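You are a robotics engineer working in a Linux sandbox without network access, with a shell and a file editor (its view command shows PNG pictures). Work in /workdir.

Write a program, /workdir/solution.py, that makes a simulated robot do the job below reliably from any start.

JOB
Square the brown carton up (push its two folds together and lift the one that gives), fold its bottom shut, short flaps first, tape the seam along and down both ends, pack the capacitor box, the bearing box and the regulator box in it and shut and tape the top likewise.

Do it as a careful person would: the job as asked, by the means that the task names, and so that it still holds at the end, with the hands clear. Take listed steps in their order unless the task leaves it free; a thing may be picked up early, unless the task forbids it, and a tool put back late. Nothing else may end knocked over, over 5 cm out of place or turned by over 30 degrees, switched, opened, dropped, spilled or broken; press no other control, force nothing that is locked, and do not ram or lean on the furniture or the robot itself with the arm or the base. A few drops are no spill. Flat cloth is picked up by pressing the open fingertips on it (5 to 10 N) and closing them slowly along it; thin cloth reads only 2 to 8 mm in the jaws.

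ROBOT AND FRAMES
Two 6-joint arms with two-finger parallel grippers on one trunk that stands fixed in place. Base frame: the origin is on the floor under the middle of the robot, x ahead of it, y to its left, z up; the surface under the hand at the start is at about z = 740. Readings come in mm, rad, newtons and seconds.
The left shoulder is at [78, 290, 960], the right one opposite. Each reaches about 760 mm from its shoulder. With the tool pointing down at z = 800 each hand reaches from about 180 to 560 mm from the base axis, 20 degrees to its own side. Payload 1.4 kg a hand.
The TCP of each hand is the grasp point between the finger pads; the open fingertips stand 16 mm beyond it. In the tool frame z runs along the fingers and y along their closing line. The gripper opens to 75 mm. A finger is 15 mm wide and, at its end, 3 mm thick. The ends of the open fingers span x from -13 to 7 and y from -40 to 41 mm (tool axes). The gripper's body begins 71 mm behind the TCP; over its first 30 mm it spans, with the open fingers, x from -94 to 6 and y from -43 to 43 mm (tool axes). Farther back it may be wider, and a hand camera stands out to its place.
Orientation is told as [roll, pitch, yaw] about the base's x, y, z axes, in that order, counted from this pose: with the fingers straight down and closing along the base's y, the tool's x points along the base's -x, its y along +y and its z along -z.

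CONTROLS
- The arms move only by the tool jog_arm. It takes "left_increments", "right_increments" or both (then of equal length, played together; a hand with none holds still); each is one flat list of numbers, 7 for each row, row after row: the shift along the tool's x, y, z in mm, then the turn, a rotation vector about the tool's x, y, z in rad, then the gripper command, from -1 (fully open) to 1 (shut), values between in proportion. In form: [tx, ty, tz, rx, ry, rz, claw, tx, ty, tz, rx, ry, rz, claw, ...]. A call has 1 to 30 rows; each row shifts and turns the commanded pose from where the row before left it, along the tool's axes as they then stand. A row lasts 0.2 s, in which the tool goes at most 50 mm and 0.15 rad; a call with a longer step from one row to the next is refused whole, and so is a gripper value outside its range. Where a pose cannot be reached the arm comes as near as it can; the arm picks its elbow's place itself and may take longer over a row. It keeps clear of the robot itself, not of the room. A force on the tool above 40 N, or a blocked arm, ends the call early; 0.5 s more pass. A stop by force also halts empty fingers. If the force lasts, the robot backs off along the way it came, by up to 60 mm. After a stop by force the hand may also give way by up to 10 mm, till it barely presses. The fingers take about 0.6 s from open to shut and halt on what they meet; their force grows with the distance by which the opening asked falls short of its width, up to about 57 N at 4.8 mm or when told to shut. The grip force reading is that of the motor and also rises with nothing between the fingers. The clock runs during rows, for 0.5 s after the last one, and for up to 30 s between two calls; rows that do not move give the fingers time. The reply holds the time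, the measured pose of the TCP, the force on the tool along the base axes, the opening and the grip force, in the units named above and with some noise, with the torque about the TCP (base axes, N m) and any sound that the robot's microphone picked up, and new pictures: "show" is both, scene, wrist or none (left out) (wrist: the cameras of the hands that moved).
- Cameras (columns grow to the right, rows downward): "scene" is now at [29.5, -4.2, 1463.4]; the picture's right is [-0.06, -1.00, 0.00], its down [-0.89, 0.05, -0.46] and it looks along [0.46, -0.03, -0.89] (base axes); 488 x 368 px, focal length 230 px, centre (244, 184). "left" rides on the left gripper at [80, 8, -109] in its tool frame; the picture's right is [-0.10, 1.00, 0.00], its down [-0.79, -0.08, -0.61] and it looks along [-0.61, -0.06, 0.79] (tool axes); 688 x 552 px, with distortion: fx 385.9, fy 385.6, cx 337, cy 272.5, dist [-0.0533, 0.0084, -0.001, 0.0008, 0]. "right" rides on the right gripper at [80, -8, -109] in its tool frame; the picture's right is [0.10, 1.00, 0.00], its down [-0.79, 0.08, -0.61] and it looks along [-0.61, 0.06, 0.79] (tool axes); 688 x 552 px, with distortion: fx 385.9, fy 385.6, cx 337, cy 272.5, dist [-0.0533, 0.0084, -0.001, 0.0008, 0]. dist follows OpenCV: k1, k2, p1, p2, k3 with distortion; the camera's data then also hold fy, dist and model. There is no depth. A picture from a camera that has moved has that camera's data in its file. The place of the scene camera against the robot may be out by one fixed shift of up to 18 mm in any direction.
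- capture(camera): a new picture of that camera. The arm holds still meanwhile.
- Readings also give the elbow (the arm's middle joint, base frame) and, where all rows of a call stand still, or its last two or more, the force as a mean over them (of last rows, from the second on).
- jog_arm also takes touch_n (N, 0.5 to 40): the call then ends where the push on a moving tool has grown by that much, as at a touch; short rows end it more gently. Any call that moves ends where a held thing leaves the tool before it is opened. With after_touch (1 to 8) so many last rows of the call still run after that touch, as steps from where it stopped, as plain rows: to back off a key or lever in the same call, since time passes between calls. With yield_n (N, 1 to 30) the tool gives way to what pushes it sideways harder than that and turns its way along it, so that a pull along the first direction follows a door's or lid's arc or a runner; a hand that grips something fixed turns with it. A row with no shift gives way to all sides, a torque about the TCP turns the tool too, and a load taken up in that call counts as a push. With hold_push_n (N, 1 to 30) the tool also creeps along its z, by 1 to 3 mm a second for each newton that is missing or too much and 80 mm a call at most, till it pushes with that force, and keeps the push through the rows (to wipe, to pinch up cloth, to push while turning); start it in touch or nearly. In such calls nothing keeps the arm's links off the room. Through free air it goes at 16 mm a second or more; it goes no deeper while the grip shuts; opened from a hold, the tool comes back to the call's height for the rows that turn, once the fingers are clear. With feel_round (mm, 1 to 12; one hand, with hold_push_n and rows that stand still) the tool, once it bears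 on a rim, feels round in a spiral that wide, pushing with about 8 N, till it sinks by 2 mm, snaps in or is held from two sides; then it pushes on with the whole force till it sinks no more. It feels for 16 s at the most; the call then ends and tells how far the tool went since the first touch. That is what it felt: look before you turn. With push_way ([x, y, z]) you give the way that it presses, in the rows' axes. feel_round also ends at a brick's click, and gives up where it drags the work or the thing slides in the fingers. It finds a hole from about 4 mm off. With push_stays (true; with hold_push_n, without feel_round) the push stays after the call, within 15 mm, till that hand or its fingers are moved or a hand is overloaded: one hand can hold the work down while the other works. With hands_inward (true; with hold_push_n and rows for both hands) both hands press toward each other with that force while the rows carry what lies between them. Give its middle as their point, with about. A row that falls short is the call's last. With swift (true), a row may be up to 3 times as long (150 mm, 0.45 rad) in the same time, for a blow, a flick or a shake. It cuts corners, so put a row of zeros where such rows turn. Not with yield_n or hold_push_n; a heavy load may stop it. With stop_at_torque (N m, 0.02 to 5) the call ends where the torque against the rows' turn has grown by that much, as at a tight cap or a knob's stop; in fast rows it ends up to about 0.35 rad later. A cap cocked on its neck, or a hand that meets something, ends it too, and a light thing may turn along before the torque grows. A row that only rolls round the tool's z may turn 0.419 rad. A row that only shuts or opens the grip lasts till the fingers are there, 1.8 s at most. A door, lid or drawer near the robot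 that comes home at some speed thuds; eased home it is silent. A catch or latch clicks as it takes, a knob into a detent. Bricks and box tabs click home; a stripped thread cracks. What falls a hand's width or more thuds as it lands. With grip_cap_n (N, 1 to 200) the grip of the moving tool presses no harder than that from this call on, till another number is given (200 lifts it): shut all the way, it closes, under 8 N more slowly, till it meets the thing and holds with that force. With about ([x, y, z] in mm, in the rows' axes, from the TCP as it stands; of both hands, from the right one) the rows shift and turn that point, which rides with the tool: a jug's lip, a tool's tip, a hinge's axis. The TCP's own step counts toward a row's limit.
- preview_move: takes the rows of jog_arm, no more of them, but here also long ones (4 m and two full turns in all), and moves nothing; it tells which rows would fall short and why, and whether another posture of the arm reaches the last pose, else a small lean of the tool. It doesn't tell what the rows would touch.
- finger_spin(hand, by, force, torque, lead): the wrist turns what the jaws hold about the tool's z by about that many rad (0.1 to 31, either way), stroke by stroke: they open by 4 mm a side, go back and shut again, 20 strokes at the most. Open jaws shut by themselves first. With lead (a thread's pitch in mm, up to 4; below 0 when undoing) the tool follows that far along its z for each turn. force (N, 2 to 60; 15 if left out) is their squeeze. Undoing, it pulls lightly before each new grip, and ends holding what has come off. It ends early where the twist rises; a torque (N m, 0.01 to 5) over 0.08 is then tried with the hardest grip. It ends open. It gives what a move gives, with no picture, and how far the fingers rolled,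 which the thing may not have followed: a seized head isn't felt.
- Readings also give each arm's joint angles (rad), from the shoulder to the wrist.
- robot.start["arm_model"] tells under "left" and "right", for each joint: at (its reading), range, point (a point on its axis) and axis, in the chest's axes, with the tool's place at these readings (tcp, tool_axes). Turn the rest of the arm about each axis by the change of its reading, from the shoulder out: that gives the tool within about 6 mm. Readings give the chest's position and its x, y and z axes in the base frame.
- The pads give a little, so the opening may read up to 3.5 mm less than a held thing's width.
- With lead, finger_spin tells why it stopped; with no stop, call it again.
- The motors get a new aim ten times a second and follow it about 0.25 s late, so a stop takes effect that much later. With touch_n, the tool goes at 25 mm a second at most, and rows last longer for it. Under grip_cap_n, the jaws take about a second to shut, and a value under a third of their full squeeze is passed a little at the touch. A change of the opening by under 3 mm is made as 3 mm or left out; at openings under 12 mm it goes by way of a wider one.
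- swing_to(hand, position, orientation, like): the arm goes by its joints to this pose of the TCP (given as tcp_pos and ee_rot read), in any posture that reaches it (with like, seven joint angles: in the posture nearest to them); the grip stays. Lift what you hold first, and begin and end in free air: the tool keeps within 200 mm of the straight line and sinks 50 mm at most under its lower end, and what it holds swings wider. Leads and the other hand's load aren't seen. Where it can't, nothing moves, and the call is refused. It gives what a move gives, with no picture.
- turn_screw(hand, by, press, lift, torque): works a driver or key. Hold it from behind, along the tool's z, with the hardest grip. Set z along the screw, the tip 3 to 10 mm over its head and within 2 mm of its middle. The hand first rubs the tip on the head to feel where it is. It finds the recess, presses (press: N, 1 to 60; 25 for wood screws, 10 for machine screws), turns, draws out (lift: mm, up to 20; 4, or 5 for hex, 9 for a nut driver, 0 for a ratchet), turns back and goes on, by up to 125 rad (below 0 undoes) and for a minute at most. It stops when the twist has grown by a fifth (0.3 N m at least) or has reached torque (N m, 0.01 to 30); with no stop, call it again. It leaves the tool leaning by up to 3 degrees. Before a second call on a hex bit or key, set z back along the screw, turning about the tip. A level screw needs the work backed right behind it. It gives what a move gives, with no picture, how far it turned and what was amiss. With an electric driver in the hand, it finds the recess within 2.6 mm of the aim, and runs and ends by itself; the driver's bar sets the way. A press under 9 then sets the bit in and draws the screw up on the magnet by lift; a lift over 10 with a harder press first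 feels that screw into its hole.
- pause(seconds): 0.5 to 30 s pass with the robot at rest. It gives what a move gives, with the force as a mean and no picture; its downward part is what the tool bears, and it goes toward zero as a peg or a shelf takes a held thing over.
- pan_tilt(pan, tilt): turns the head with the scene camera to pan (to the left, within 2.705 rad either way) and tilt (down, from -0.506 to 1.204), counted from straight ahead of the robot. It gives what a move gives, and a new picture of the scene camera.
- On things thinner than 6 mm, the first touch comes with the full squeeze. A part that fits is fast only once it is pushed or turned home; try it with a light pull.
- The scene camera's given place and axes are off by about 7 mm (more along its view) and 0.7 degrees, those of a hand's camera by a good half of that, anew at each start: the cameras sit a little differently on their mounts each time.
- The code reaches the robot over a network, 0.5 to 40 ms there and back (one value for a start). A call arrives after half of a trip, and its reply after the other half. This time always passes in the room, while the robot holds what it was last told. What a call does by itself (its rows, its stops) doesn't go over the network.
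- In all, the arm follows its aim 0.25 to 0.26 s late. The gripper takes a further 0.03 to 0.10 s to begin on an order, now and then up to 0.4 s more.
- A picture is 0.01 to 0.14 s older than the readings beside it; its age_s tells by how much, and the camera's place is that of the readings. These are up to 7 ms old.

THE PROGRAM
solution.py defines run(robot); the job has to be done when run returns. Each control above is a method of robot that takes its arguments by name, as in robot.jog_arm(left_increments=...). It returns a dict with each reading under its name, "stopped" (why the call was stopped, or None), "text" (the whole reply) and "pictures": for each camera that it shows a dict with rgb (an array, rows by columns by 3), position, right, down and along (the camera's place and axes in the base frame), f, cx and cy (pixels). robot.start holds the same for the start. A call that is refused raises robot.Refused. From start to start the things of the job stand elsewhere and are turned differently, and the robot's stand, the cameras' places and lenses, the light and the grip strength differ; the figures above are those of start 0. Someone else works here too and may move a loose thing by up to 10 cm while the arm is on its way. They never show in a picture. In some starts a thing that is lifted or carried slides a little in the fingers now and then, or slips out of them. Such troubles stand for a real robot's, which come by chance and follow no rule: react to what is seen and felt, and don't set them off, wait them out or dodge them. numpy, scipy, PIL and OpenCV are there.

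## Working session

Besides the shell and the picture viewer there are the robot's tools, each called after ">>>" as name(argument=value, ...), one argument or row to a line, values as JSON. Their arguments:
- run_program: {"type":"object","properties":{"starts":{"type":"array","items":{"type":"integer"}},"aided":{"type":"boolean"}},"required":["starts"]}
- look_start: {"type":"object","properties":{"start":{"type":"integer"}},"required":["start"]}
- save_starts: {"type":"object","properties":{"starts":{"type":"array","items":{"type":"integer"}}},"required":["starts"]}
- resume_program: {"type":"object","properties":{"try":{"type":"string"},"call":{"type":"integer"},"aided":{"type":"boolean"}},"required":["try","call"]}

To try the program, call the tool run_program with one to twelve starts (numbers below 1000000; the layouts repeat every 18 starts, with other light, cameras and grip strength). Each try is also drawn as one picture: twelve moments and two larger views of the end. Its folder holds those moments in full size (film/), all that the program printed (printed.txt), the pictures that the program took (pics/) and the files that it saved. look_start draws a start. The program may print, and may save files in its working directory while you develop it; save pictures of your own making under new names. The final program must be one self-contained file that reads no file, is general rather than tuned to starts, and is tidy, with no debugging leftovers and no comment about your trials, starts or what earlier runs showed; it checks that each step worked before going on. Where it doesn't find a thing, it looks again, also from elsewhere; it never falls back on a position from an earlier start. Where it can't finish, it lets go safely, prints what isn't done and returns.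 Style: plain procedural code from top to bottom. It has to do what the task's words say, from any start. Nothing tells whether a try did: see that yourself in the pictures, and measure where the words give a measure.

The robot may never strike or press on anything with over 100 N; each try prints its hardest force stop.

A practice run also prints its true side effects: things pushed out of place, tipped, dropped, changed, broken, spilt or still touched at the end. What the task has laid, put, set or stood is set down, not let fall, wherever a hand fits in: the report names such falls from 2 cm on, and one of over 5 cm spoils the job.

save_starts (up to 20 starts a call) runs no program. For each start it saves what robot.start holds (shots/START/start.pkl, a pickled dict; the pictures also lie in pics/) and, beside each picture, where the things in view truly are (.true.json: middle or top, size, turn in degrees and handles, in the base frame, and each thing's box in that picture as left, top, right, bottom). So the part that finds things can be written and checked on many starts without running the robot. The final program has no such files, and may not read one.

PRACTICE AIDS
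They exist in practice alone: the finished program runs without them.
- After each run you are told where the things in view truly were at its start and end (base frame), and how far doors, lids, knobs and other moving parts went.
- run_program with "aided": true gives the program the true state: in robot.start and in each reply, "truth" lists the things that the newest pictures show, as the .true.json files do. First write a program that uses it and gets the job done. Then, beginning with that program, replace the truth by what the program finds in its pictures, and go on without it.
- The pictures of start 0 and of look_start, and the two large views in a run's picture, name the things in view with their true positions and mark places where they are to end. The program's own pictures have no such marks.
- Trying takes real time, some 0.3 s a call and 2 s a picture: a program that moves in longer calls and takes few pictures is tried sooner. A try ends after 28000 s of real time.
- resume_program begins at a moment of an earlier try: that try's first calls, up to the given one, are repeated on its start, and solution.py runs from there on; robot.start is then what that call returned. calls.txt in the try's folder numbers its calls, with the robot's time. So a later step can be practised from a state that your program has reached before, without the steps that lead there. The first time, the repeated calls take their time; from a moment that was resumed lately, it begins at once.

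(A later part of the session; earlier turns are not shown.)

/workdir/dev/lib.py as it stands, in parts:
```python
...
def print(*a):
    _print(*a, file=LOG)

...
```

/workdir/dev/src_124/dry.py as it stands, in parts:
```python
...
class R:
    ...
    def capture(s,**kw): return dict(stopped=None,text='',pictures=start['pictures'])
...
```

View /workdir/pics/s.png

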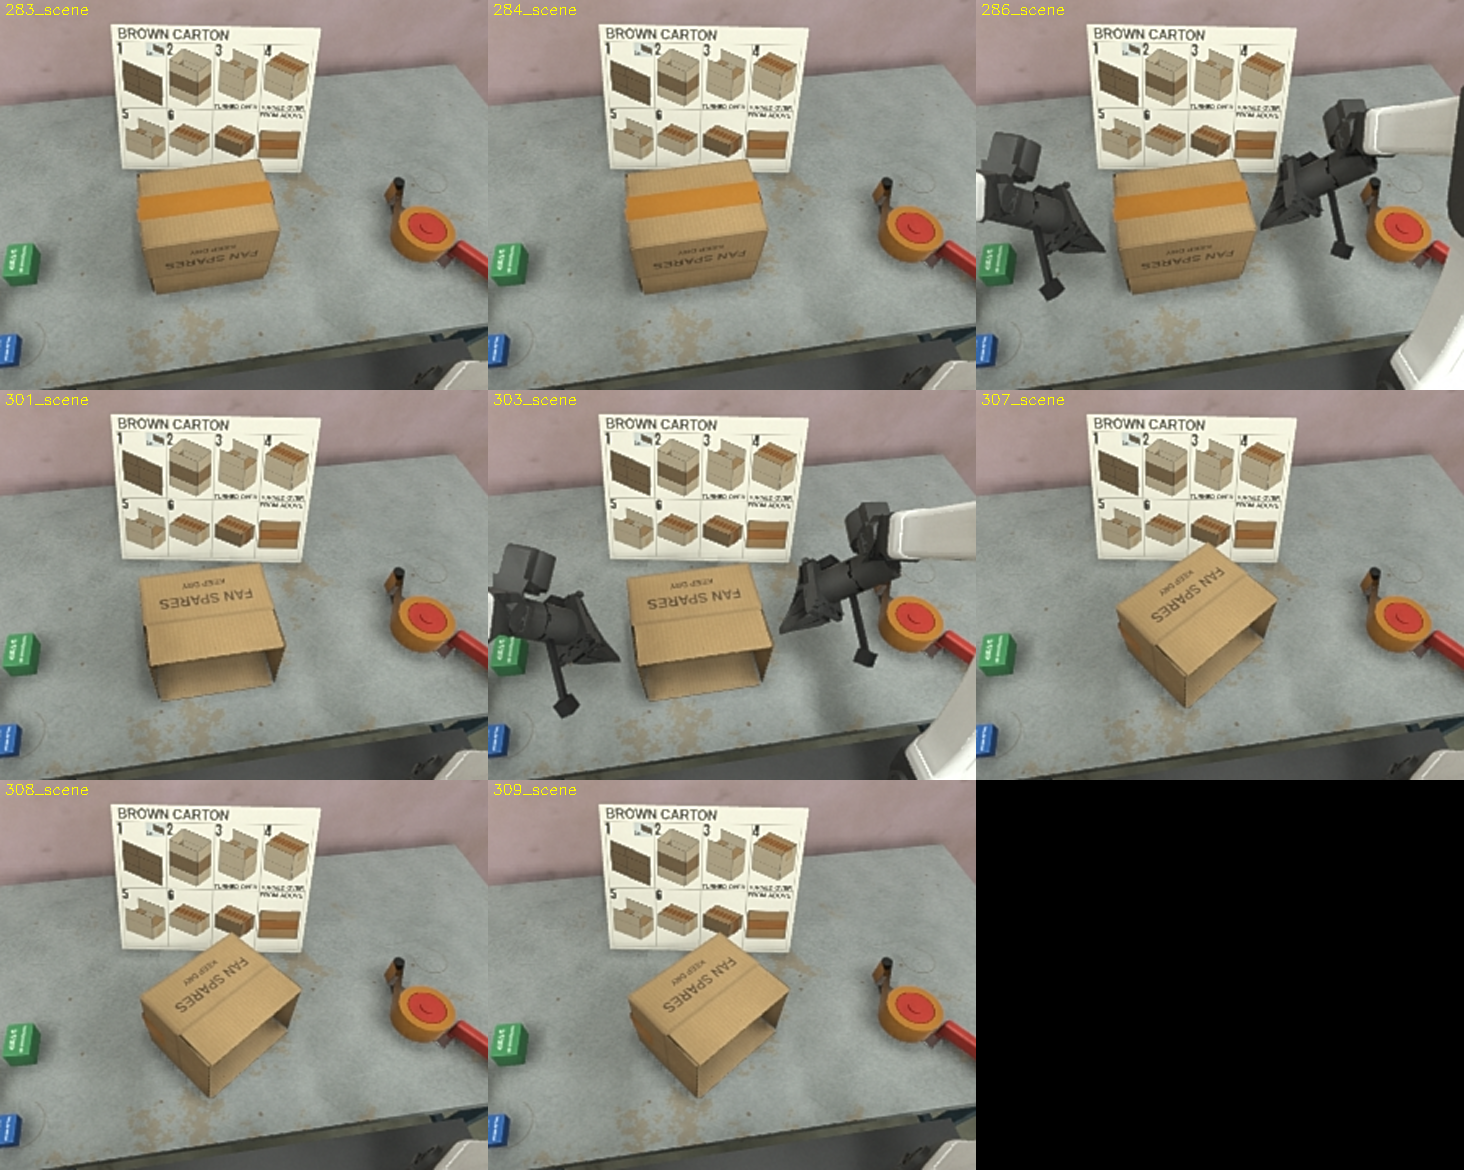

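```bash
cd /workdir; sed -n 300,429p src/b_look.py; sed -n 805,820p src/c_job.py; cat src/mk; sed -n 254,273p runs/125_start146/calls.txt | tr '\n' ';'; cp solution.py dev/final_125.py; cd src; NODRY=1 ./mk
```

```text
        found = find(view)
        if found:
            return found
    raise RuntimeError(f"the {thing} is not to be seen")


def box_in(view, name):
    """Place, direction and size of a box. One that has fallen may lie on any of its sides."""
    a, b, c = BOXES[name]
    sizes = [(a, b, c)] + [(a, c, b), (b, c, a)] * (name in state["maybe fallen"])
    guesses = [(*place[:2], yaw, TABLE) for place in patches(view, name, TABLE + c / 2, 500)
               for yaw in rad(np.arange(0, 180, 20))]
    size, numbers, share = best_fit(view, [(size, partial(box_shape, name, size), guesses) for size in sizes],
                                    (6, 6, 0.2, 4), (0, 0, 0, 0.004))
    note("share", name, share) if share < 0.5 else None
    return (vec(*numbers[:2], TABLE), numbers[2], size) if share > 0.25 else None


def carton_in(view, **changes):
    """The carton's place, direction and skew."""
    carton, kinds = dict(state["carton"], **changes), []
    for skew in {carton["skew"], max(carton["skew"], rad(70))}:
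        middle = np.vstack([corners for _, corners in carton_shape(carton, (0, 0, 0, skew))]).mean(0)
        guesses = [(*(place - turn(yaw * Z) @ middle)[:2], yaw, skew)
                   for place in patches(view, "card", middle[2], 12000)
                   for yaw in carton["yaw"] + rad(np.arange(-45, 46, 15))]
        if "at" in carton:
            guesses.append((*carton["at"][:2], carton["yaw"], skew))
        kinds.append((None, partial(carton_shape, carton), guesses))
    _, numbers, share = best_fit(view, kinds, (12, 12, 0.08, 0.1), (0, 0, 0, 0.001))
    return dict(at=vec(*numbers[:2], TABLE), yaw=numbers[2], skew=numbers[3]) if share > 0.3 else None


def gun_in(view):
    """Place and axes of the gun, on whichever side it rests. The tape on the carton does not count."""
    for _, corners in known_carton():
        cv2.fillConvexPoly(evidence(view, "tape"), cv2.convexHull(project(view, corners).astype(np.int32)), -0.1)
    kinds = []
    for lie in GUN_LIES:
        handle = resting_gun(lie, (0, 0, 0))[0] + lie @ GUN_HANDLE
        guesses = [(*(place - turn(yaw * Z) @ handle)[:2], yaw) for place in patches(view, "red", handle[2], 900)
                   for yaw in rad(np.arange(-180, 180, 10))]
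        kinds.append((lie, partial(resting_gun_shape, view, lie), guesses))
    lie, numbers, share = best_fit(view, kinds, (8, 8, 0.1))
    if share < 0.14:
        return None
    place, G = resting_gun(lie, numbers)
    in_picture = len(sample(view, view["hidden"], place + vec(GUN_HANDLE, GUN_HUB, ROLLER) @ G.T)) == 3
    return (place, G) if in_picture else None


def look_at_carton():
    state["carton"].update(search("carton", carton_in))


def confirm_carton():
    """With the hands close by, makes sure that the carton is still where it was seen."""
    view = look("scene")
    seen = carton_in(view)
    require(seen, "the carton was moved")
    (here, area), (there, _) = agreement(view, known_carton()), agreement(view, known_carton(**seen))
    shift = np.linalg.norm(seen["at"] - state["carton"]["at"])
    require(shift < 16 or there - here < 0.05 * area, "the carton was moved")


def offset_in(view, hand, thing, shape, limit, pivot=0 * Z):
    """The shift at the fingertips and the turn by which the camera of a hand sees a thing off its expected place.

    What the picture leaves open is put down to a turn about the pivot, which is counted from the fingertips.
    """
    shift, twist, share = displacement(view, shape, pose_of(hand)[0] + pivot)
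    shift = shift + pivot - twist @ pivot
    note("offset", thing, hand, shift.round(), np.degrees(turn_between(np.eye(3), twist)).round(), share)
    least = 0.2 if hand in state["holding"] else 0.4
    require(share > least and np.linalg.norm(shift) < limit, f"the {thing} was moved")
    return shift, twist


def carton_offset(hand, pivot=0 * Z):
    return offset_in(look(hand), hand, "carton", known_carton(), 35, pivot)


def edge_offset(view, edge, way):
    """The shift along a way from the expected edge of the card to where it ends; none against a brown background."""
    line = edge + np.arange(-35, 45)[:, None] * way
    beyond = np.argmax(np.r_[0, np.cumsum(sample(view, likeness(view, "card"), line) - 0.75)]) - 35
    note("edge", beyond)
    return beyond * way * (-25 < beyond < 38)


def locate_boxes():
    view = look("scene")
    state["boxes"] = {name: box_in(view, name) or search(name, partial(box_in, name=name))
                      for name in BOXES if name not in state["packed"]}


def sight_packed(names):
    """The corners of boxes, along and across the carton, as the left hand sees them from inside it."""
    view, outlines = look("left"), {}
    view["hsv"] = cv2.cvtColor(view["rgb"] / LIGHT_IN_CARTON, cv2.COLOR_RGB2HSV)
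    for name in names:
        seen = box_in(view, name)
        require(seen and np.linalg.norm(seen[0] - state["carton"]["at"]) < 100, f"the {name} is not in the carton")
        (_, corners), = box_shape(name, seen[2], (*seen[0][:2], seen[1], TABLE))
        outlines[name] = (corners - state["carton"]["at"]) @ turn(state["carton"]["yaw"] * Z)
    return outlines


def locate_gun():
    state["gun"] = search("tape gun", gun_in, "right")


def gun_offset():
    view = look("right")
    return offset_in(view, "right", "tape gun", gun_shape(view, *state["gun"]), 28)[0]


def survey():
    step_aside("left", "right")
    calibrate_head_camera(look("scene"))
    step_aside("left", "right")
    find_table(look("scene"))

    # A camera's first picture sets its white, so it has to show the bare table.
    for hand in SIDE:
        look(hand)
    look_at_carton()
    locate_gun()
    find_clutter(look("scene"))
    state["gun home"] = state["gun"][0], heading(state["gun"][1])
    roll((wall - 35, -45, 25, 0, 0), (wall - 35, 50, 25, 0, 0))
    return cut


def tape_shown():
    """The share of the seam and of the near end's upper part on which the head camera sees tape."""
    view, (along, across), top = look("scene"), carton_axes(), seam_top()
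    line = vec(*[top + place * along for place in range(-100, 101, 20)],
               *[top - (LENGTH / 2 + BOARD) * along - depth * Z for depth in (15, 30)])
    tape, card = (sample(view, view["hsv"][..., 1], line - offset * across) for offset in (0, 50))
    note("tape", (100 * (tape - card)).round())
    return np.mean(tape - card > 0.1)


def withdraw_gun():
    (along, _), top = carton_axes(), seam_top()
#!/bin/bash
# ./mk [count] [run call]...
cd /workdir/src
C=${1:-99}; shift; R=""
while [ -n "$1" ]; do n=${1/./_start}; R="$R('$n',$2),"; shift 2; done
(cat a_base.py b_look.py c_job.py devwrap.py $EXTRA; echo "RESUME=[$R]; COUNT=$C") > ../solution.py
[ -z "$NODRY" ] && python3 dry.py $V
254 392.8 s jog_arm;255 396.0 s jog_arm;256 396.0 s capture;257 396.3 s capture;258 399.4 s jog_arm;259 399.5 s capture;260 401.7 s jog_arm;261 407.3 s jog_arm;262 408.0 s jog_arm;263 409.0 s jog_arm;264 410.1 s jog_arm;265 411.2 s jog_arm;266 413.8 s jog_arm;267 414.5 s swing_to;268 415.4 s jog_arm;269 416.6 s jog_arm;270 417.7 s jog_arm;271 420.1 s jog_arm;272 420.8 s swing_to;273 420.8 s capture;
```

>>> run_program(
  starts=[146,149],
  aided=true,
)

```text
start 146: the program ran to its end; ended at 831 s after 557 calls; force stops 0; side effects: none; picture: runs/126_start146/film.png
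truly, at the start (base frame, mm): brown carton middle [472.0, -201.0, 742.0], turned -88.0 degrees; capacitor box middle [511.0, -22.0, 758.0], turned 82.0 degrees; brown carton inside top [428.0, -202.0, 818.0], turned -88.0 degrees; bearing box middle [266.0, 55.0, 754.0], turned 83.0 degrees; regulator box middle [365.0, -45.0, 762.0], turned -175.0 degrees; brown carton back bottom flap middle [388.0, -353.0, 751.0], turned to 0.0 degrees (shut 90.0, open 0.0); brown carton front bottom flap middle [384.0, -203.0, 742.0], turned to 0.0 degrees (shut 90.0, open 0.0); brown carton left bottom flap middle [386.0, -168.0, 748.0], turned to 0.0 degrees (shut 90.0, open 0.0); brown carton back wall middle [476.0, -351.0, 751.0], turned to 178.0 degrees (shut 90.0, open 0.0); brown carton left wall middle [471.0, -166.0, 748.0], turned to 2.0 degrees (shut 90.0, open 0.0); brown carton back top flap middle [565.0, -348.0, 751.0], turned to 0.0 degrees (shut 90.0, open 0.0); brown carton front top flap middle [561.0, -198.0, 742.0], turned to 0.0 degrees (shut 90.0, open 0.0); brown carton left top flap middle [556.0, -163.0, 748.0], turned to 0.0 degrees (shut 90.0, open 0.0); red tape gun middle [414.0, -621.0, 769.0], turned 24.0 degrees; carton leaflet middle [745.0, -143.0, 873.0], turned -100.0 degrees
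truly, at the end (base frame, mm): brown carton middle [513.0, -78.0, 792.0], turned -91.0 degrees; red tape gun middle [411.0, -615.0, 769.0], turned 29.0 degrees; brown carton left wall middle [437.0, 32.0, 792.0], turned to 87.4 degrees (shut 90.0, open 0.0)
truly, parts that move: brown carton back bottom flap turns from 90 (shut) to 0 (open) degrees: 0 at the start, -4.9 to 90.3 on the way, 90.1 at the end; brown carton front bottom flap turns from 90 (shut) to 0 (open) degrees: 0 at the start, -8.4 to 90.4 on the way, 90.2 at the end; brown carton left bottom flap turns from 90 (shut) to 0 (open) degrees: 0 at the start, 0 to 172 on the way, 89.7 at the end; brown carton back wall turns from 90 (shut) to 0 (open) degrees: 178 at the start, 45 to 178 on the way, 92.6 at the end; brown carton left wall turns from 90 (shut) to 0 (open) degrees: 2 at the start, 2 to 135 on the way, 87.4 at the end; brown carton back top flap turns from 90 (shut) to 0 (open) degrees: 0 at the start, -7.6 to 90.4 on the way, 90.4 at the end; brown carton front top flap turns from 90 (shut) to 0 (open) degrees: 0 at the start, -3 to 90.3 on the way, 90.3 at the end; brown carton left top flap turns from 90 (shut) to 0 (open) degrees: 0 at the start, -1.8 to 167.7 on the way, 90.8 at the end

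start 149: the program ran to its end; ended at 918 s after 638 calls; force stops 0; side effects: none; picture: runs/126_start149/film.png
truly, at the start (base frame, mm): brown carton middle [459.0, -12.0, 742.0], turned -102.0 degrees; capacitor box middle [323.0, 314.0, 758.0], turned -18.0 degrees; brown carton inside top [415.0, -3.0, 818.0], turned -102.0 degrees; bearing box middle [310.0, 151.0, 754.0], turned 96.0 degrees; regulator box middle [514.0, 247.0, 762.0], turned 131.0 degrees; brown carton back bottom flap middle [342.0, -141.0, 751.0], turned to 0.0 degrees (shut 90.0, open 0.0); brown carton front bottom flap middle [372.0, 5.0, 742.0], turned to 0.0 degrees (shut 90.0, open 0.0); brown carton back wall middle [429.0, -159.0, 751.0], turned to 178.0 degrees (shut 90.0, open 0.0); brown carton left bottom flap middle [383.0, 39.0, 748.0], turned to 0.0 degrees (shut 90.0, open 0.0); brown carton left wall middle [466.0, 22.0, 748.0], turned to 2.0 degrees (shut 90.0, open 0.0); brown carton back top flap middle [516.0, -177.0, 751.0], turned to 0.0 degrees (shut 90.0, open 0.0); brown carton front top flap middle [546.0, -30.0, 742.0], turned to 0.0 degrees (shut 90.0, open 0.0); brown carton left top flap middle [549.0, 5.0, 748.0], turned to 0.0 degrees (shut 90.0, open 0.0)
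truly, at the end (base frame, mm): brown carton middle [516.0, -59.0, 792.0], turned -86.0 degrees; red tape gun middle [524.0, -468.0, 769.0], turned 9.0 degrees; brown carton left wall middle [431.0, 44.0, 792.0], turned to 87.4 degrees (shut 90.0, open 0.0); brown carton left top flap middle [435.0, 6.0, 836.0], turned to 94.7 degrees (shut 90.0, open 0.0); brown carton right wall middle [448.0, -179.0, 792.0], turned to 87.4 degrees (shut 90.0, open 0.0)
truly, parts that move: brown carton back bottom flap turns from 90 (shut) to 0 (open) degrees: 0 at the start, -5.9 to 90.6 on the way, 90 at the end; brown carton front bottom flap turns from 90 (shut) to 0 (open) degrees: 0 at the start, -5.7 to 90.5 on the way, 90.2 at the end; brown carton back wall turns from 90 (shut) to 0 (open) degrees: 178 at the start, 45.3 to 178 on the way, 92.6 at the end; brown carton left bottom flap turns from 90 (shut) to 0 (open) degrees: 0 at the start, 0 to 172 on the way, 91.4 at the end; brown carton left wall turns from 90 (shut) to 0 (open) degrees: 2 at the start, 2 to 134.7 on the way, 87.4 at the end; brown carton back top flap turns from 90 (shut) to 0 (open) degrees: 0 at the start, -1.1 to 90.5 on the way, 90.4 at the end; brown carton front top flap turns from 90 (shut) to 0 (open) degrees: 0 at the start, -5.7 to 90.4 on the way, 90.4 at the end; brown carton left top flap turns from 90 (shut) to 0 (open) degrees: 0 at the start, 0 to 172 on the way, 94.7 at the end
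```

```bash
cd /workdir; grep -n -B14 swing_to runs/125_start149/calls.txt | cut -d- -f2- | tr '\n' ';'; grep -c swing_to runs/125_start*/calls.txt | tr '\n' ' '; ./s 126 | grep -v "snap, rip'\]\| tape \[\|== put\|leant\| v .* box" | cut -c1-200
cat > dev/probe.py <<E
def run(robot):
    print(robot.start["text"][:1500])
    for c in ("scene","left","right"):
        robot.capture(camera=c)
E
cp dev/probe.py solution.py
```

```text
20 21.3 s capture;21 24.0 s jog_arm;22 25.0 s jog_arm;23 28.0 s jog_arm;24 28.9 s jog_arm;25 29.9 s jog_arm;26 33.2 s jog_arm;27 33.3 s capture;28 35.0 s jog_arm;29 35.7 s jog_arm;30 36.7 s jog_arm;31 37.6 s jog_arm;32 39.2 s jog_arm;33 40.1 s jog_arm;34:34 40.9 s swing_to;35 41.8 s jog_arm;36 42.8 s jog_arm;37 43.5 s jog_arm;38 46.9 s jog_arm;39:39 47.6 s swing_to;runs/125_start144/calls.txt:0 runs/125_start145/calls.txt:0 runs/125_start146/calls.txt:4 runs/125_start147/calls.txt:4 runs/125_start148/calls.txt:2 runs/125_start149/calls.txt:2 runs/125_start150/calls.txt:0 runs/125_start151/calls.txt:0 runs/125_start152/calls.txt:0 runs/125_start153/calls.txt:0 runs/125_start154/calls.txt:0 runs/125_start155/calls.txt:2 #### 126_start146
 557 == end t=831 real=1120 | w=87 [436 -80 792] yaw -91
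#### 126_start149
 ## 526 ["left hand out of reach, approached as far as the arm can: row 1 (row 1: the arm can't take that pose from this posture; short by 0.0 mm and 0.07 rad)"]
 ## 604 ['heard: snap, rip, snap']
 638 == end t=918 real=1205 | w=87 tl=95 [439 -68 792] yaw -86
```

>>> resume_program(
  try="125_start146",
  call=261,
  aided=true,
)

```text
start 146: the program ran to its end; ended at 407 s after 3 calls; force stops 1, the hardest at 40 N; side effects: none; picture: runs/127_start146/film.png
truly, at the start (base frame, mm): brown carton middle [472.0, -201.0, 742.0], turned -88.0 degrees; capacitor box middle [511.0, -22.0, 758.0], turned 82.0 degrees; brown carton inside top [428.0, -202.0, 818.0], turned -88.0 degrees; bearing box middle [266.0, 55.0, 754.0], turned 83.0 degrees; regulator box middle [365.0, -45.0, 762.0], turned -175.0 degrees; brown carton back bottom flap middle [388.0, -353.0, 751.0], turned to 0.0 degrees (shut 90.0, open 0.0); brown carton front bottom flap middle [384.0, -203.0, 742.0], turned to 0.0 degrees (shut 90.0, open 0.0); brown carton left bottom flap middle [386.0, -168.0, 748.0], turned to 0.0 degrees (shut 90.0, open 0.0); brown carton back wall middle [476.0, -351.0, 751.0], turned to 178.0 degrees (shut 90.0, open 0.0); brown carton left wall middle [471.0, -166.0, 748.0], turned to 2.0 degrees (shut 90.0, open 0.0); brown carton back top flap middle [565.0, -348.0, 751.0], turned to 0.0 degrees (shut 90.0, open 0.0); brown carton front top flap middle [561.0, -198.0, 742.0], turned to 0.0 degrees (shut 90.0, open 0.0); brown carton left top flap middle [556.0, -163.0, 748.0], turned to 0.0 degrees (shut 90.0, open 0.0); red tape gun middle [414.0, -621.0, 769.0], turned 24.0 degrees; carton leaflet middle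 [745.0, -143.0, 873.0], turned -100.0 degrees
truly, at the end (base frame, mm): brown carton middle [445.0, -75.0, 895.0], turned -89.0 degrees; capacitor box middle [373.0, 351.0, 758.0], turned -2.0 degrees; bearing box middle [281.0, 297.0, 754.0], turned 178.0 degrees; regulator box middle [447.0, 282.0, 762.0], turned 177.0 degrees; brown carton left wall middle [443.0, 35.0, 818.0], turned to 88.2 degrees (shut 90.0, open 0.0); brown carton right wall middle [448.0, -189.0, 819.0], turned to 88.2 degrees (shut 90.0, open 0.0); brown carton left top flap middle [358.0, 32.0, 818.0], turned to 1.2 degrees (shut 90.0, open 0.0); brown carton right top flap middle [363.0, -190.0, 819.0], turned to 0.0 degrees (shut 90.0, open 0.0); brown carton left bottom flap middle [491.0, -2.0, 820.0], turned to 90.0 degrees (shut 90.0, open 0.0); brown carton right bottom flap middle [494.0, -150.0, 818.0], turned to 90.0 degrees (shut 90.0, open 0.0); brown carton front top flap middle [357.0, -76.0, 895.0], turned to 0.2 degrees (shut 90.0, open 0.0); brown carton back bottom flap middle [496.0, -78.0, 780.0], turned to 90.2 degrees (shut 90.0, open 0.0); brown carton back wall middle [445.0, -79.0, 742.0], turned to 91.8 degrees (shut 90.0, open 0.0); brown carton back top flap middle [357.0, -81.0, 742.0], turned to 0.9 degrees (shut 90.0, open 0.0); carton leaflet middle [745.0, -143.0, 873.0], turned -100.0 degrees; red tape gun middle [372.0, -547.0, 769.0], turned 33.0 degrees
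truly, parts that move: brown carton back bottom flap turns from 90 (shut) to 0 (open) degrees: 0 at the start, -5 to 90.3 on the way, 90.2 at the end; brown carton front bottom flap turns from 90 (shut) to 0 (open) degrees: 0 at the start, -8.4 to 90.3 on the way, 90.3 at the end; brown carton left bottom flap turns from 90 (shut) to 0 (open) degrees: 0 at the start, 0 to 171.5 on the way, 90 at the end; brown carton back wall turns from 90 (shut) to 0 (open) degrees: 178 at the start, 45 to 178 on the way, 91.8 at the end; brown carton left wall turns from 90 (shut) to 0 (open) degrees: 2 at the start, 2 to 135 on the way, 88.2 at the end; brown carton back top flap turns from 90 (shut) to 0 (open) degrees: 0 at the start, -0.5 to 2.7 on the way, 0.9 at the end; brown carton front top flap turns from 90 (shut) to 0 (open) degrees: 0 at the start, -0.3 to 4.6 on the way, 0.2 at the end; brown carton left top flap turns from 90 (shut) to 0 (open) degrees: 0 at the start, 0 to 3.1 on the way, 1.2 at the end
time: 407.3
left_tcp_pos: [428.9, 54.2, 878.5]
left_ee_rot: [-0.639, 0.004, 0.269]
left_ft_force: [-0.8, 0.4, -0.6]
left_ft_torque: [-0.03, -0.03, 0.01]
left_finger_gap: 0.0
left_finger_force: 45.6
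left_joint angles: [0.344, 0.527, 0.0, 1.728, 0.485, 1.059, 0.721]
left_elbow: [203.8, 248.0, 1188.2]
right_tcp_pos: [439.9, -198.9, 879.0]
right_ee_rot: [0.654, -0.016, -0.229]
right_ft_force: [-0.8, -0.9, 0.0]
right_ft_torque: [-0.01, 0.0, 0.0]
right_finger_gap: 0.0
right_finger_force: 44.9
right_joint angles: [-0.017, 0.536, 0.0, 1.693, 0.738, 0.935, 0.262]
right_elbow: [215.1, -302.8, 1187.0]
left joints allow a turn about the tool's z of: [2.793, -1.222]
right joints allow a turn about the tool's z of: [1.745, -2.443]
chest position: [0.0, -0.0, 959.9]
chest axes: [[1.0, 0.0, 0.0], [0.0, 1.0, 0.0], [0.0, 0.0, 1.0]]
head pan, tilt: [-0.152, 1.0]
stops so far: 1, the hardest at 40 N
stopped in row 26 (right hand): the force on the tool passed its limit at 40 N (the readings are from after the stop); the commanded pose is now the measured one
```

```bash
cd /workdir; cp dev/final_125.py solution.py; sed -n 1,140p src/c_job.py; sed -n 289,448p src/c_job.py
```

```text
# ---------------------------------------------------------------- the small boxes

def carton_walls():
    """Place, direction and size of each wall of the standing carton, as high as its flaps rise."""
    carton, (along, across) = state["carton"], carton_axes()
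    height = rim_height() - TABLE + FLAP * np.cos(rad(min(carton["flaps"].values())))
    return [(carton["at"] + side * offset / 2, carton["yaw"], (*size, height)) for side in (1, -1)
            for offset, size in ((LENGTH * along, (BOARD, WIDTH)), (WIDTH * across, (LENGTH, BOARD)))
            if carton["stance"] != "lying"]


def box_grasp(name, like=None):
    """The most upright grasp that is within reach and clear of the other things: pose and span, or None."""
    place, yaw, size = state["boxes"][name]
    obstacles = [AROUND_TRUNK] + carton_walls() + [box for other, box in state["boxes"].items() if other != name]
    choices = []
    for quarter, tilt, twist in itertools.product(range(4), range(-40, 31, 10), (0, -12, 12)):
        span = size[1 - quarter % 2]
        along = turn((yaw + quarter * np.pi / 2 + rad(twist)) * Z) @ X
        R = axes(blend(-Z, along, -tilt), along)
        pose = place + max(12, size[2] - 18) * Z - (5 + tilt / 5) * along, R
        if span < 55 and reachable("left", pose, 0.13):
            spheres = hand_spheres("left", pose, span + 25)
            room = min([clearance(spheres, *obstacle) for obstacle in obstacles] + [12])
            cost = abs(tilt) + 2 * abs(twist) + 1.5 * span - 5 * room + abs(solve_arm("left", pose)[0][5])
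            choices.append((cost + (0 if like is None else 90 * np.linalg.norm(turn_between(like, R))), pose, span))
    return min(choices, key=lambda choice: choice[0])[1:] if choices else None


def above(hand, pose, height):
    return leaned_into_reach(hand, shifted(pose, height * Z))


def at_carton(place, distance):
    return state["carton"]["stance"] != "lying" and np.linalg.norm((place - state["carton"]["at"])[:2]) < distance


def clear_above(hand, pose, height):
    """The pose raised by a height, or over the flaps where it is in or next to the standing carton."""
    return above(hand, pose, max(height, TABLE + 230 - pose[0][2]) if at_carton(pose[0], 200) else height)


def draw_nearer(hand, top, way, force):
    """Drags a thing that no grasp reaches along a way, with the fingertips on its top."""
    out = unit(outward(hand, top))
    pose = leaned_into_reach(hand, (top + 5 * out, axes(-Z, -out)), -force * Z)
    move({hand: route(hand, above(hand, pose, 50))}, opening=15)
    move({hand: [loaded(hand, pose, -force * Z), loaded(hand, shifted(pose, way), force * (0.4 * unit(way) - Z)),
                 shifted(pose, way + 60 * Z)]}, step=15)
    step_aside(hand)


def take_box(name):
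    """Picks a box up with the left hand and notes the grasp in the box's own frame."""
    for _ in range(3):
        if not box_grasp(name):
            place, _, size = state["boxes"][name]
            draw_nearer("left", place + size * Z, -90 * unit(outward("left", place)), 3)
            locate_boxes()
    grasp, expected = box_grasp(name), state["boxes"][name][0]
    require(grasp, f"the {name} cannot be reached")
    move({"left": route("left", clear_above("left", grasp[0], 100)) + [above("left", grasp[0], 55)]}, opening=75)
    seen = box_in(look("left"), name)
    if not seen:
        move({"left": [clear_above("left", shifted(grasp[0], shift * Y), 150) for shift in (0, 60)]})
        seen = box_in(look("left"), name)
    require(seen and np.linalg.norm(seen[0] - expected) < 30, f"the {name} was moved")
    state["boxes"][name] = seen

    # What the camera tells holds only while the wrist stays turned as it is.
    pose, span = box_grasp(name, grasp[0][1]) or grasp
    spare = 12 if at_carton(pose[0], 90) else 25
    move({"left": route("left", above("left", pose, 45)) + [pose]}, step=25, opening=span + spare)
    settle("left", pose, 4)
    shift = (box_in(look("left"), name) or seen)[0] - seen[0]
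    note("again", shift.round())
    require(np.linalg.norm(shift) < 20 and pose_of("left")[0][2] < pose[0][2] + 9,
            f"the {name} is not between the fingers")
    state["maybe fallen"].add(name)
    take_hold("left", name, span, BOX_GRIP, leeway=14)
    note("held", name)
    place, yaw, size = state["boxes"].pop(name)
    state["box in hand"] = name, size, turn(-yaw * Z) @ (pose_of("left")[0] - place), turn(-yaw * Z) @ pose[1]
    move({"left": [clear_above("left", pose_of("left"), 80)]})


def release_box(spare):
    grip("left", min(75, gap_of("left") + spare), grip_cap_n=200)
    name, size, _, _ = state.pop("box in hand")
    if size == BOXES[name]:
        state["maybe fallen"].discard(name)


def stock_place():
    """A free place on the table to the left of the work."""
    def merit(place):
        room = min([np.linalg.norm(place - box[0]) for box in state["boxes"].values()] + [105])
        return room + 3 * min(inside_table(place), 45)

    return max((vec(x, y, TABLE) for x in range(280, 510, 10) for y in np.arange(STOCK_EDGE + 20, 420, 10)), key=merit)


def stock_box():
    """Sets the box in the hand down at a free place, with its length pointing ahead."""
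    name, size, tip, R = state["box in hand"]
    place, now = stock_place(), solve_arm("left", state["aim"]["left"])[0]
    choices = []
    for yaw in rad(np.arange(0, 360, 15)):
        pose = place + turn(yaw * Z) @ tip - 2 * Z, turn(yaw * Z) @ R
        fits = reachable("left", pose, 0.12) and reachable("left", shifted(pose, 50 * Z), 0.12)
        travel = abs(solve_arm("left", pose)[0] - now).max()
        choices.append((3 * abs(np.sin(yaw)) + 0.3 * travel - 10 * fits, yaw, pose))
    _, yaw, pose = min(choices, key=lambda choice: choice[0])
    if at_carton(pose_of("left")[0], 200):
        step_aside("left")
    move({"left": route("left", above("left", pose, 70)) + [shifted(pose, 25 * Z), shifted(pose, 10 * Z), pose]})
    release_box(22)
    move({"left": [above("left", pose, 80)]})
    state["boxes"][name] = place, yaw, size


def boxes_in_the_way(leeway):
    locate_boxes()
    return [name for name, (place, _, _) in sorted(state["boxes"].items(), key=lambda item: -item[1][0][1])
            if place[1] < STOCK_EDGE - leeway or np.hypot(place[0] - 60, place[1] - 300) > 470 + leeway]


def clear_work_place(leeway=0):
    """Moves the boxes to the left of the work, where they can be taken from straight above."""
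    for name in boxes_in_the_way(leeway):
        take_box(name)
        stock_box()
    step_aside("left")
    require(not boxes_in_the_way(leeway + 10), "a box is still in the way")


# ---------------------------------------------------------------- opening the carton

# ---------------------------------------------------------------- flaps

def rim_height():
    """Height of the long flaps' hinges on the side that is up."""
    return TABLE + HEIGHT + (FLAP if state["carton"]["stance"] == "inverted" else BOARD / 2)


def long_hinge(side):
    """Middle of the hinge of the far (side 1) or the near (side -1) long flap."""
    carton, (along, across) = state["carton"], carton_axes()
    wall = WIDTH * blend(along, across, np.degrees(carton["skew"]))
    return carton["at"] + side * (wall + BOARD * across) / 2 + (rim_height() - TABLE) * Z


def hold_near_flap(holder):
    """Pinches the near long flap and slides the carton to the work place by it. Returns the hand's pose."""
    def hold(hinge, toward):
        return hinge - HOLD_BACK * toward + 48 * Z, axes(toward - Z, -toward)

    look_at_carton()
    carton, toward = state["carton"], SIDE[holder] * carton_axes()[0]
    pinch = hold(long_hinge(-1), toward)
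    move({holder: route(holder, shifted(pinch, 70 * Z - 30 * toward)) + [shifted(pinch, 55 * Z)]}, opening=55)
    confirm_carton()
    move({holder: [pinch]}, step=28)
    take_hold(holder, "long flap", BOARD)
    carton.update(at=WORK_PLACE, yaw=-np.pi / 2)
    pinch = hold(WORK_PLACE + (rim_height() - TABLE) * Z - (WIDTH + BOARD) / 2 * X, -SIDE[holder] * Y)
    move({holder: [pinch, loaded(holder, pinch, -4 * Z)]}, step=20)
    carton.update(carton_in(look("scene")) or {})
    return pinch


def fold_short_flap(holder, pusher, tilt):
    """One hand holds the carton; the other pushes the short flap on its side as far past shut as it goes."""
    pinch = hold_near_flap(holder)
    carton, (along, across) = state["carton"], carton_axes()
    out, loose = SIDE[holder] * along, not carton["floor"] and carton["flaps"]["right"] < LOCKING_FOLD
    hinge = long_hinge(-1) + (LENGTH + BOARD) / 2 * out + (WIDTH + BOARD) / 2 * across - BOARD * Z

    # A loose carton is pushed close to the held wall, so that the flap folds before the walls skew.
    def push(angle):
        outward = blend(out, Z, max(angle, 0))
        tip = hinge + PUSH_RADIUS * (np.cos(rad(max(angle, 0))) * Z - np.sin(rad(angle)) * out) + 4 * outward
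        nearer = np.interp(angle, (25, 65, 120), (20 + (16 + state["push correction"]) * loose, 20, 8))
        facing = blend(out, -across, np.interp(angle, (25, 65), (8 * loose, 0)))
        return tip - nearer * across, axes(blend(-Z, -facing, np.interp(angle, (10, 100, 165), (45, 33, 3))), facing)

    # The long flap is held leaning outward, or it would bar the short one.
    def hold(force):
        R = turn(rad(tilt) * along)
        return loaded(holder, (pinch[0] + 48 * (R @ Z - Z), R @ pinch[1]), force)

    move({pusher: route(pusher, shifted(push(-60), 40 * out + 10 * Z)) + [push(-55)], holder: [hold(-4 * Z)]})
    hinge += carton_offset(pusher)[0]
    move({pusher: [push(-14)]}, step=12, opening=45)
    if loose:
        hinge += edge_offset(look(pusher), hinge + 45 * Z - (WIDTH / 2 + BOARD + 2) * across, -across)
        move({pusher: [push(-13)]})
        settle(pusher, push(-13))
    reach = hinge - pose_of(holder)[0]
    angle, force, radial, stalls = -5.0, 1.5, 0.0, 0
    while angle < 175 and stalls < (1 if angle > 145 else 5):
        goal = min(angle + 14, 185)
        press = force * blend(out, Z, max(angle, 0))
        state["opening"][pusher] = np.interp(goal, (50, 85), (45, 15))
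        move({pusher: [loaded(pusher, push(goal), radial * blend(Z, -out, angle) - press)],
              holder: [hold(0.8 * press * (1, 1, 0) - 4 * Z)]}, step=12)
        hinge[:2] = (pose_of(holder)[0] + reach)[:2]
        arm = pose_of(pusher)[0] - 4 * blend(out, Z, max(angle, 0)) - hinge
        reached = 90 - np.degrees(np.arctan2(arm[2], -arm @ out))
        note("F %.1f %.1f angle %.0f r %.0f" % (force, radial, reached, np.hypot(arm @ out, arm[2])))
        force = np.clip(force + 0.1 * (goal + 3 - reached), 0, 10)
        radial = np.clip(0.7 * radial + 0.15 * (PUSH_RADIUS - np.hypot(arm @ out, arm[2])), -3, 3)
        angle, stalls = max(angle, reached), (stalls + 1) * (reached < angle + 3)
    note("folded", pusher, round(angle), tilt)
    back = [push(a) for a in np.linspace(angle, min(angle, 75), 4)]
    move({pusher: back + [shifted(push(min(angle, 60)), 30 * Z + 60 * out)], holder: [hold(-2 * Z)]}, step=25)
    move({holder: [pinch]})
    grip(holder, 45)
    move({holder: [shifted(pinch, 65 * Z)]})
    step_aside("left", "right")

    # A push that ends halfway has only skewed the loose walls, and the next one keeps closer to the held wall.
    if loose and angle < 130:
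        state["push correction"] = np.clip(state["push correction"] + (6 if angle > 58 else -4), -8, 14)
    else:
        carton["flaps"][pusher] = min(max(carton["flaps"][pusher], KEPT_FOLD * angle), 90)


def fold_short_flaps():
    """Folds the right short flap till it holds the carton square, then both far enough past shut to stay level."""
    flaps = state["carton"]["flaps"]
    for tilt in (5, 5, 5, 9, 9, 9, 12):
        holder, pusher = ("left", "right") if flaps["right"] < max(LOCKING_FOLD, flaps["left"]) else ("right", "left")
        if flaps[pusher] < 83:
            fold_short_flap(holder, pusher, tilt)
            look_at_carton()
            if abs(state["carton"]["skew"] - np.pi / 2) > rad(13):
                flaps.update(left=0.0, right=10.0)
    require(min(flaps["left"], flaps["right"]) > 77, "a short flap does not stay folded")


def flap_pinch(side, depth, radius, angle):
    """The left hand at the left end of a long flap that is bent by an angle."""
    along, across = carton_axes()
    up = blend(Z, -side * across, angle)
    swing = turn(max(rad(-88) - state["carton"]["yaw"], 0) * Z)
    return long_hinge(side) + (depth - LENGTH / 2) * along + radius * up, swing @ axes(along - 0.35 * up, -up)


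def roll_long_flap(side, depth, radius):
    """Slides the carton by the pinched flap and rolls that over its hinge, or back up where it does not go down."""
    carton, pinch = state["carton"], partial(flap_pinch, side, depth, radius)
    state["holding"].add("left")
    carton.update(FAR_CREASE_SITE if side > 0 else TAPE_SITE)
    along = carton_axes()[0]
    carton["at"] = carton["at"] + max(PINCH_DEPTH - depth, 0) * along
    move({"left": [pinch(2)]}, step=20, spin=0.08)
    bearing = long_hinge(side) - 30 * along
    move({"left": [loaded("left", pinch(angle), -7 * Z, bearing, side * min(angle / 40, 0.35) * along)
                   for angle in (3, 3, 10, 20, 35, 50, 65, 82)]}, step=10, spin=0.1)
    note("rolled", np.degrees(turn_between(pinch(82)[1], pose_of("left")[1])))
    if np.linalg.norm(turn_between(pinch(82)[1], pose_of("left")[1])) > rad(10):
        move({"left": [pinch(angle) for angle in (50, 25, 0, -15, 0)]}, step=12)
        return 0.0
    ask("pause", seconds=6)
    move({"left": [pinch(65), pinch(CREASED)]}, step=12)
    return CREASED


def crease_long_flap(name):
    """Pinches the left end of a long flap and folds it down, so that it stays leaning over the carton."""
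    look_at_carton()
    flaps, side = state["carton"]["flaps"], 1 if name == "far" else -1
    if flaps[name]:
        return
    if clearance(hand_spheres("left", flap_pinch(side, -30, 60, 0), 45), *TRUNK) < 25:
        rest_gun()
        slide_carton(FAR_CREASE_SITE)
    move({"left": route("left", flap_pinch(side, -40, 100, 0)) + [flap_pinch(side, -30, 60, 0)]}, opening=45)
    confirm_carton()

    # Fingers that miss the flap go deeper; those that butt on the other flap's edge take it nearer to its hinge.
    depth, radius = PINCH_DEPTH, 58
    for _ in range(3):
        move({"left": [flap_pinch(side, depth, radius, 0)]}, step=20)
        if grip("left", 0, grip_cap_n=200) < 1:
            depth += 13
        else:
            flaps[name] = roll_long_flap(side, depth, radius)
            depth, radius = depth - 6, 48
        grip("left", 30)
        if flaps[name]:
            break
    move({"left": [shifted(flap_pinch(side, -27, 60, flaps[name]), 8 * X)]})
    require(flaps[name], f"the {name} long flap did not fold")


# ---------------------------------------------------------------- the tape gun
```

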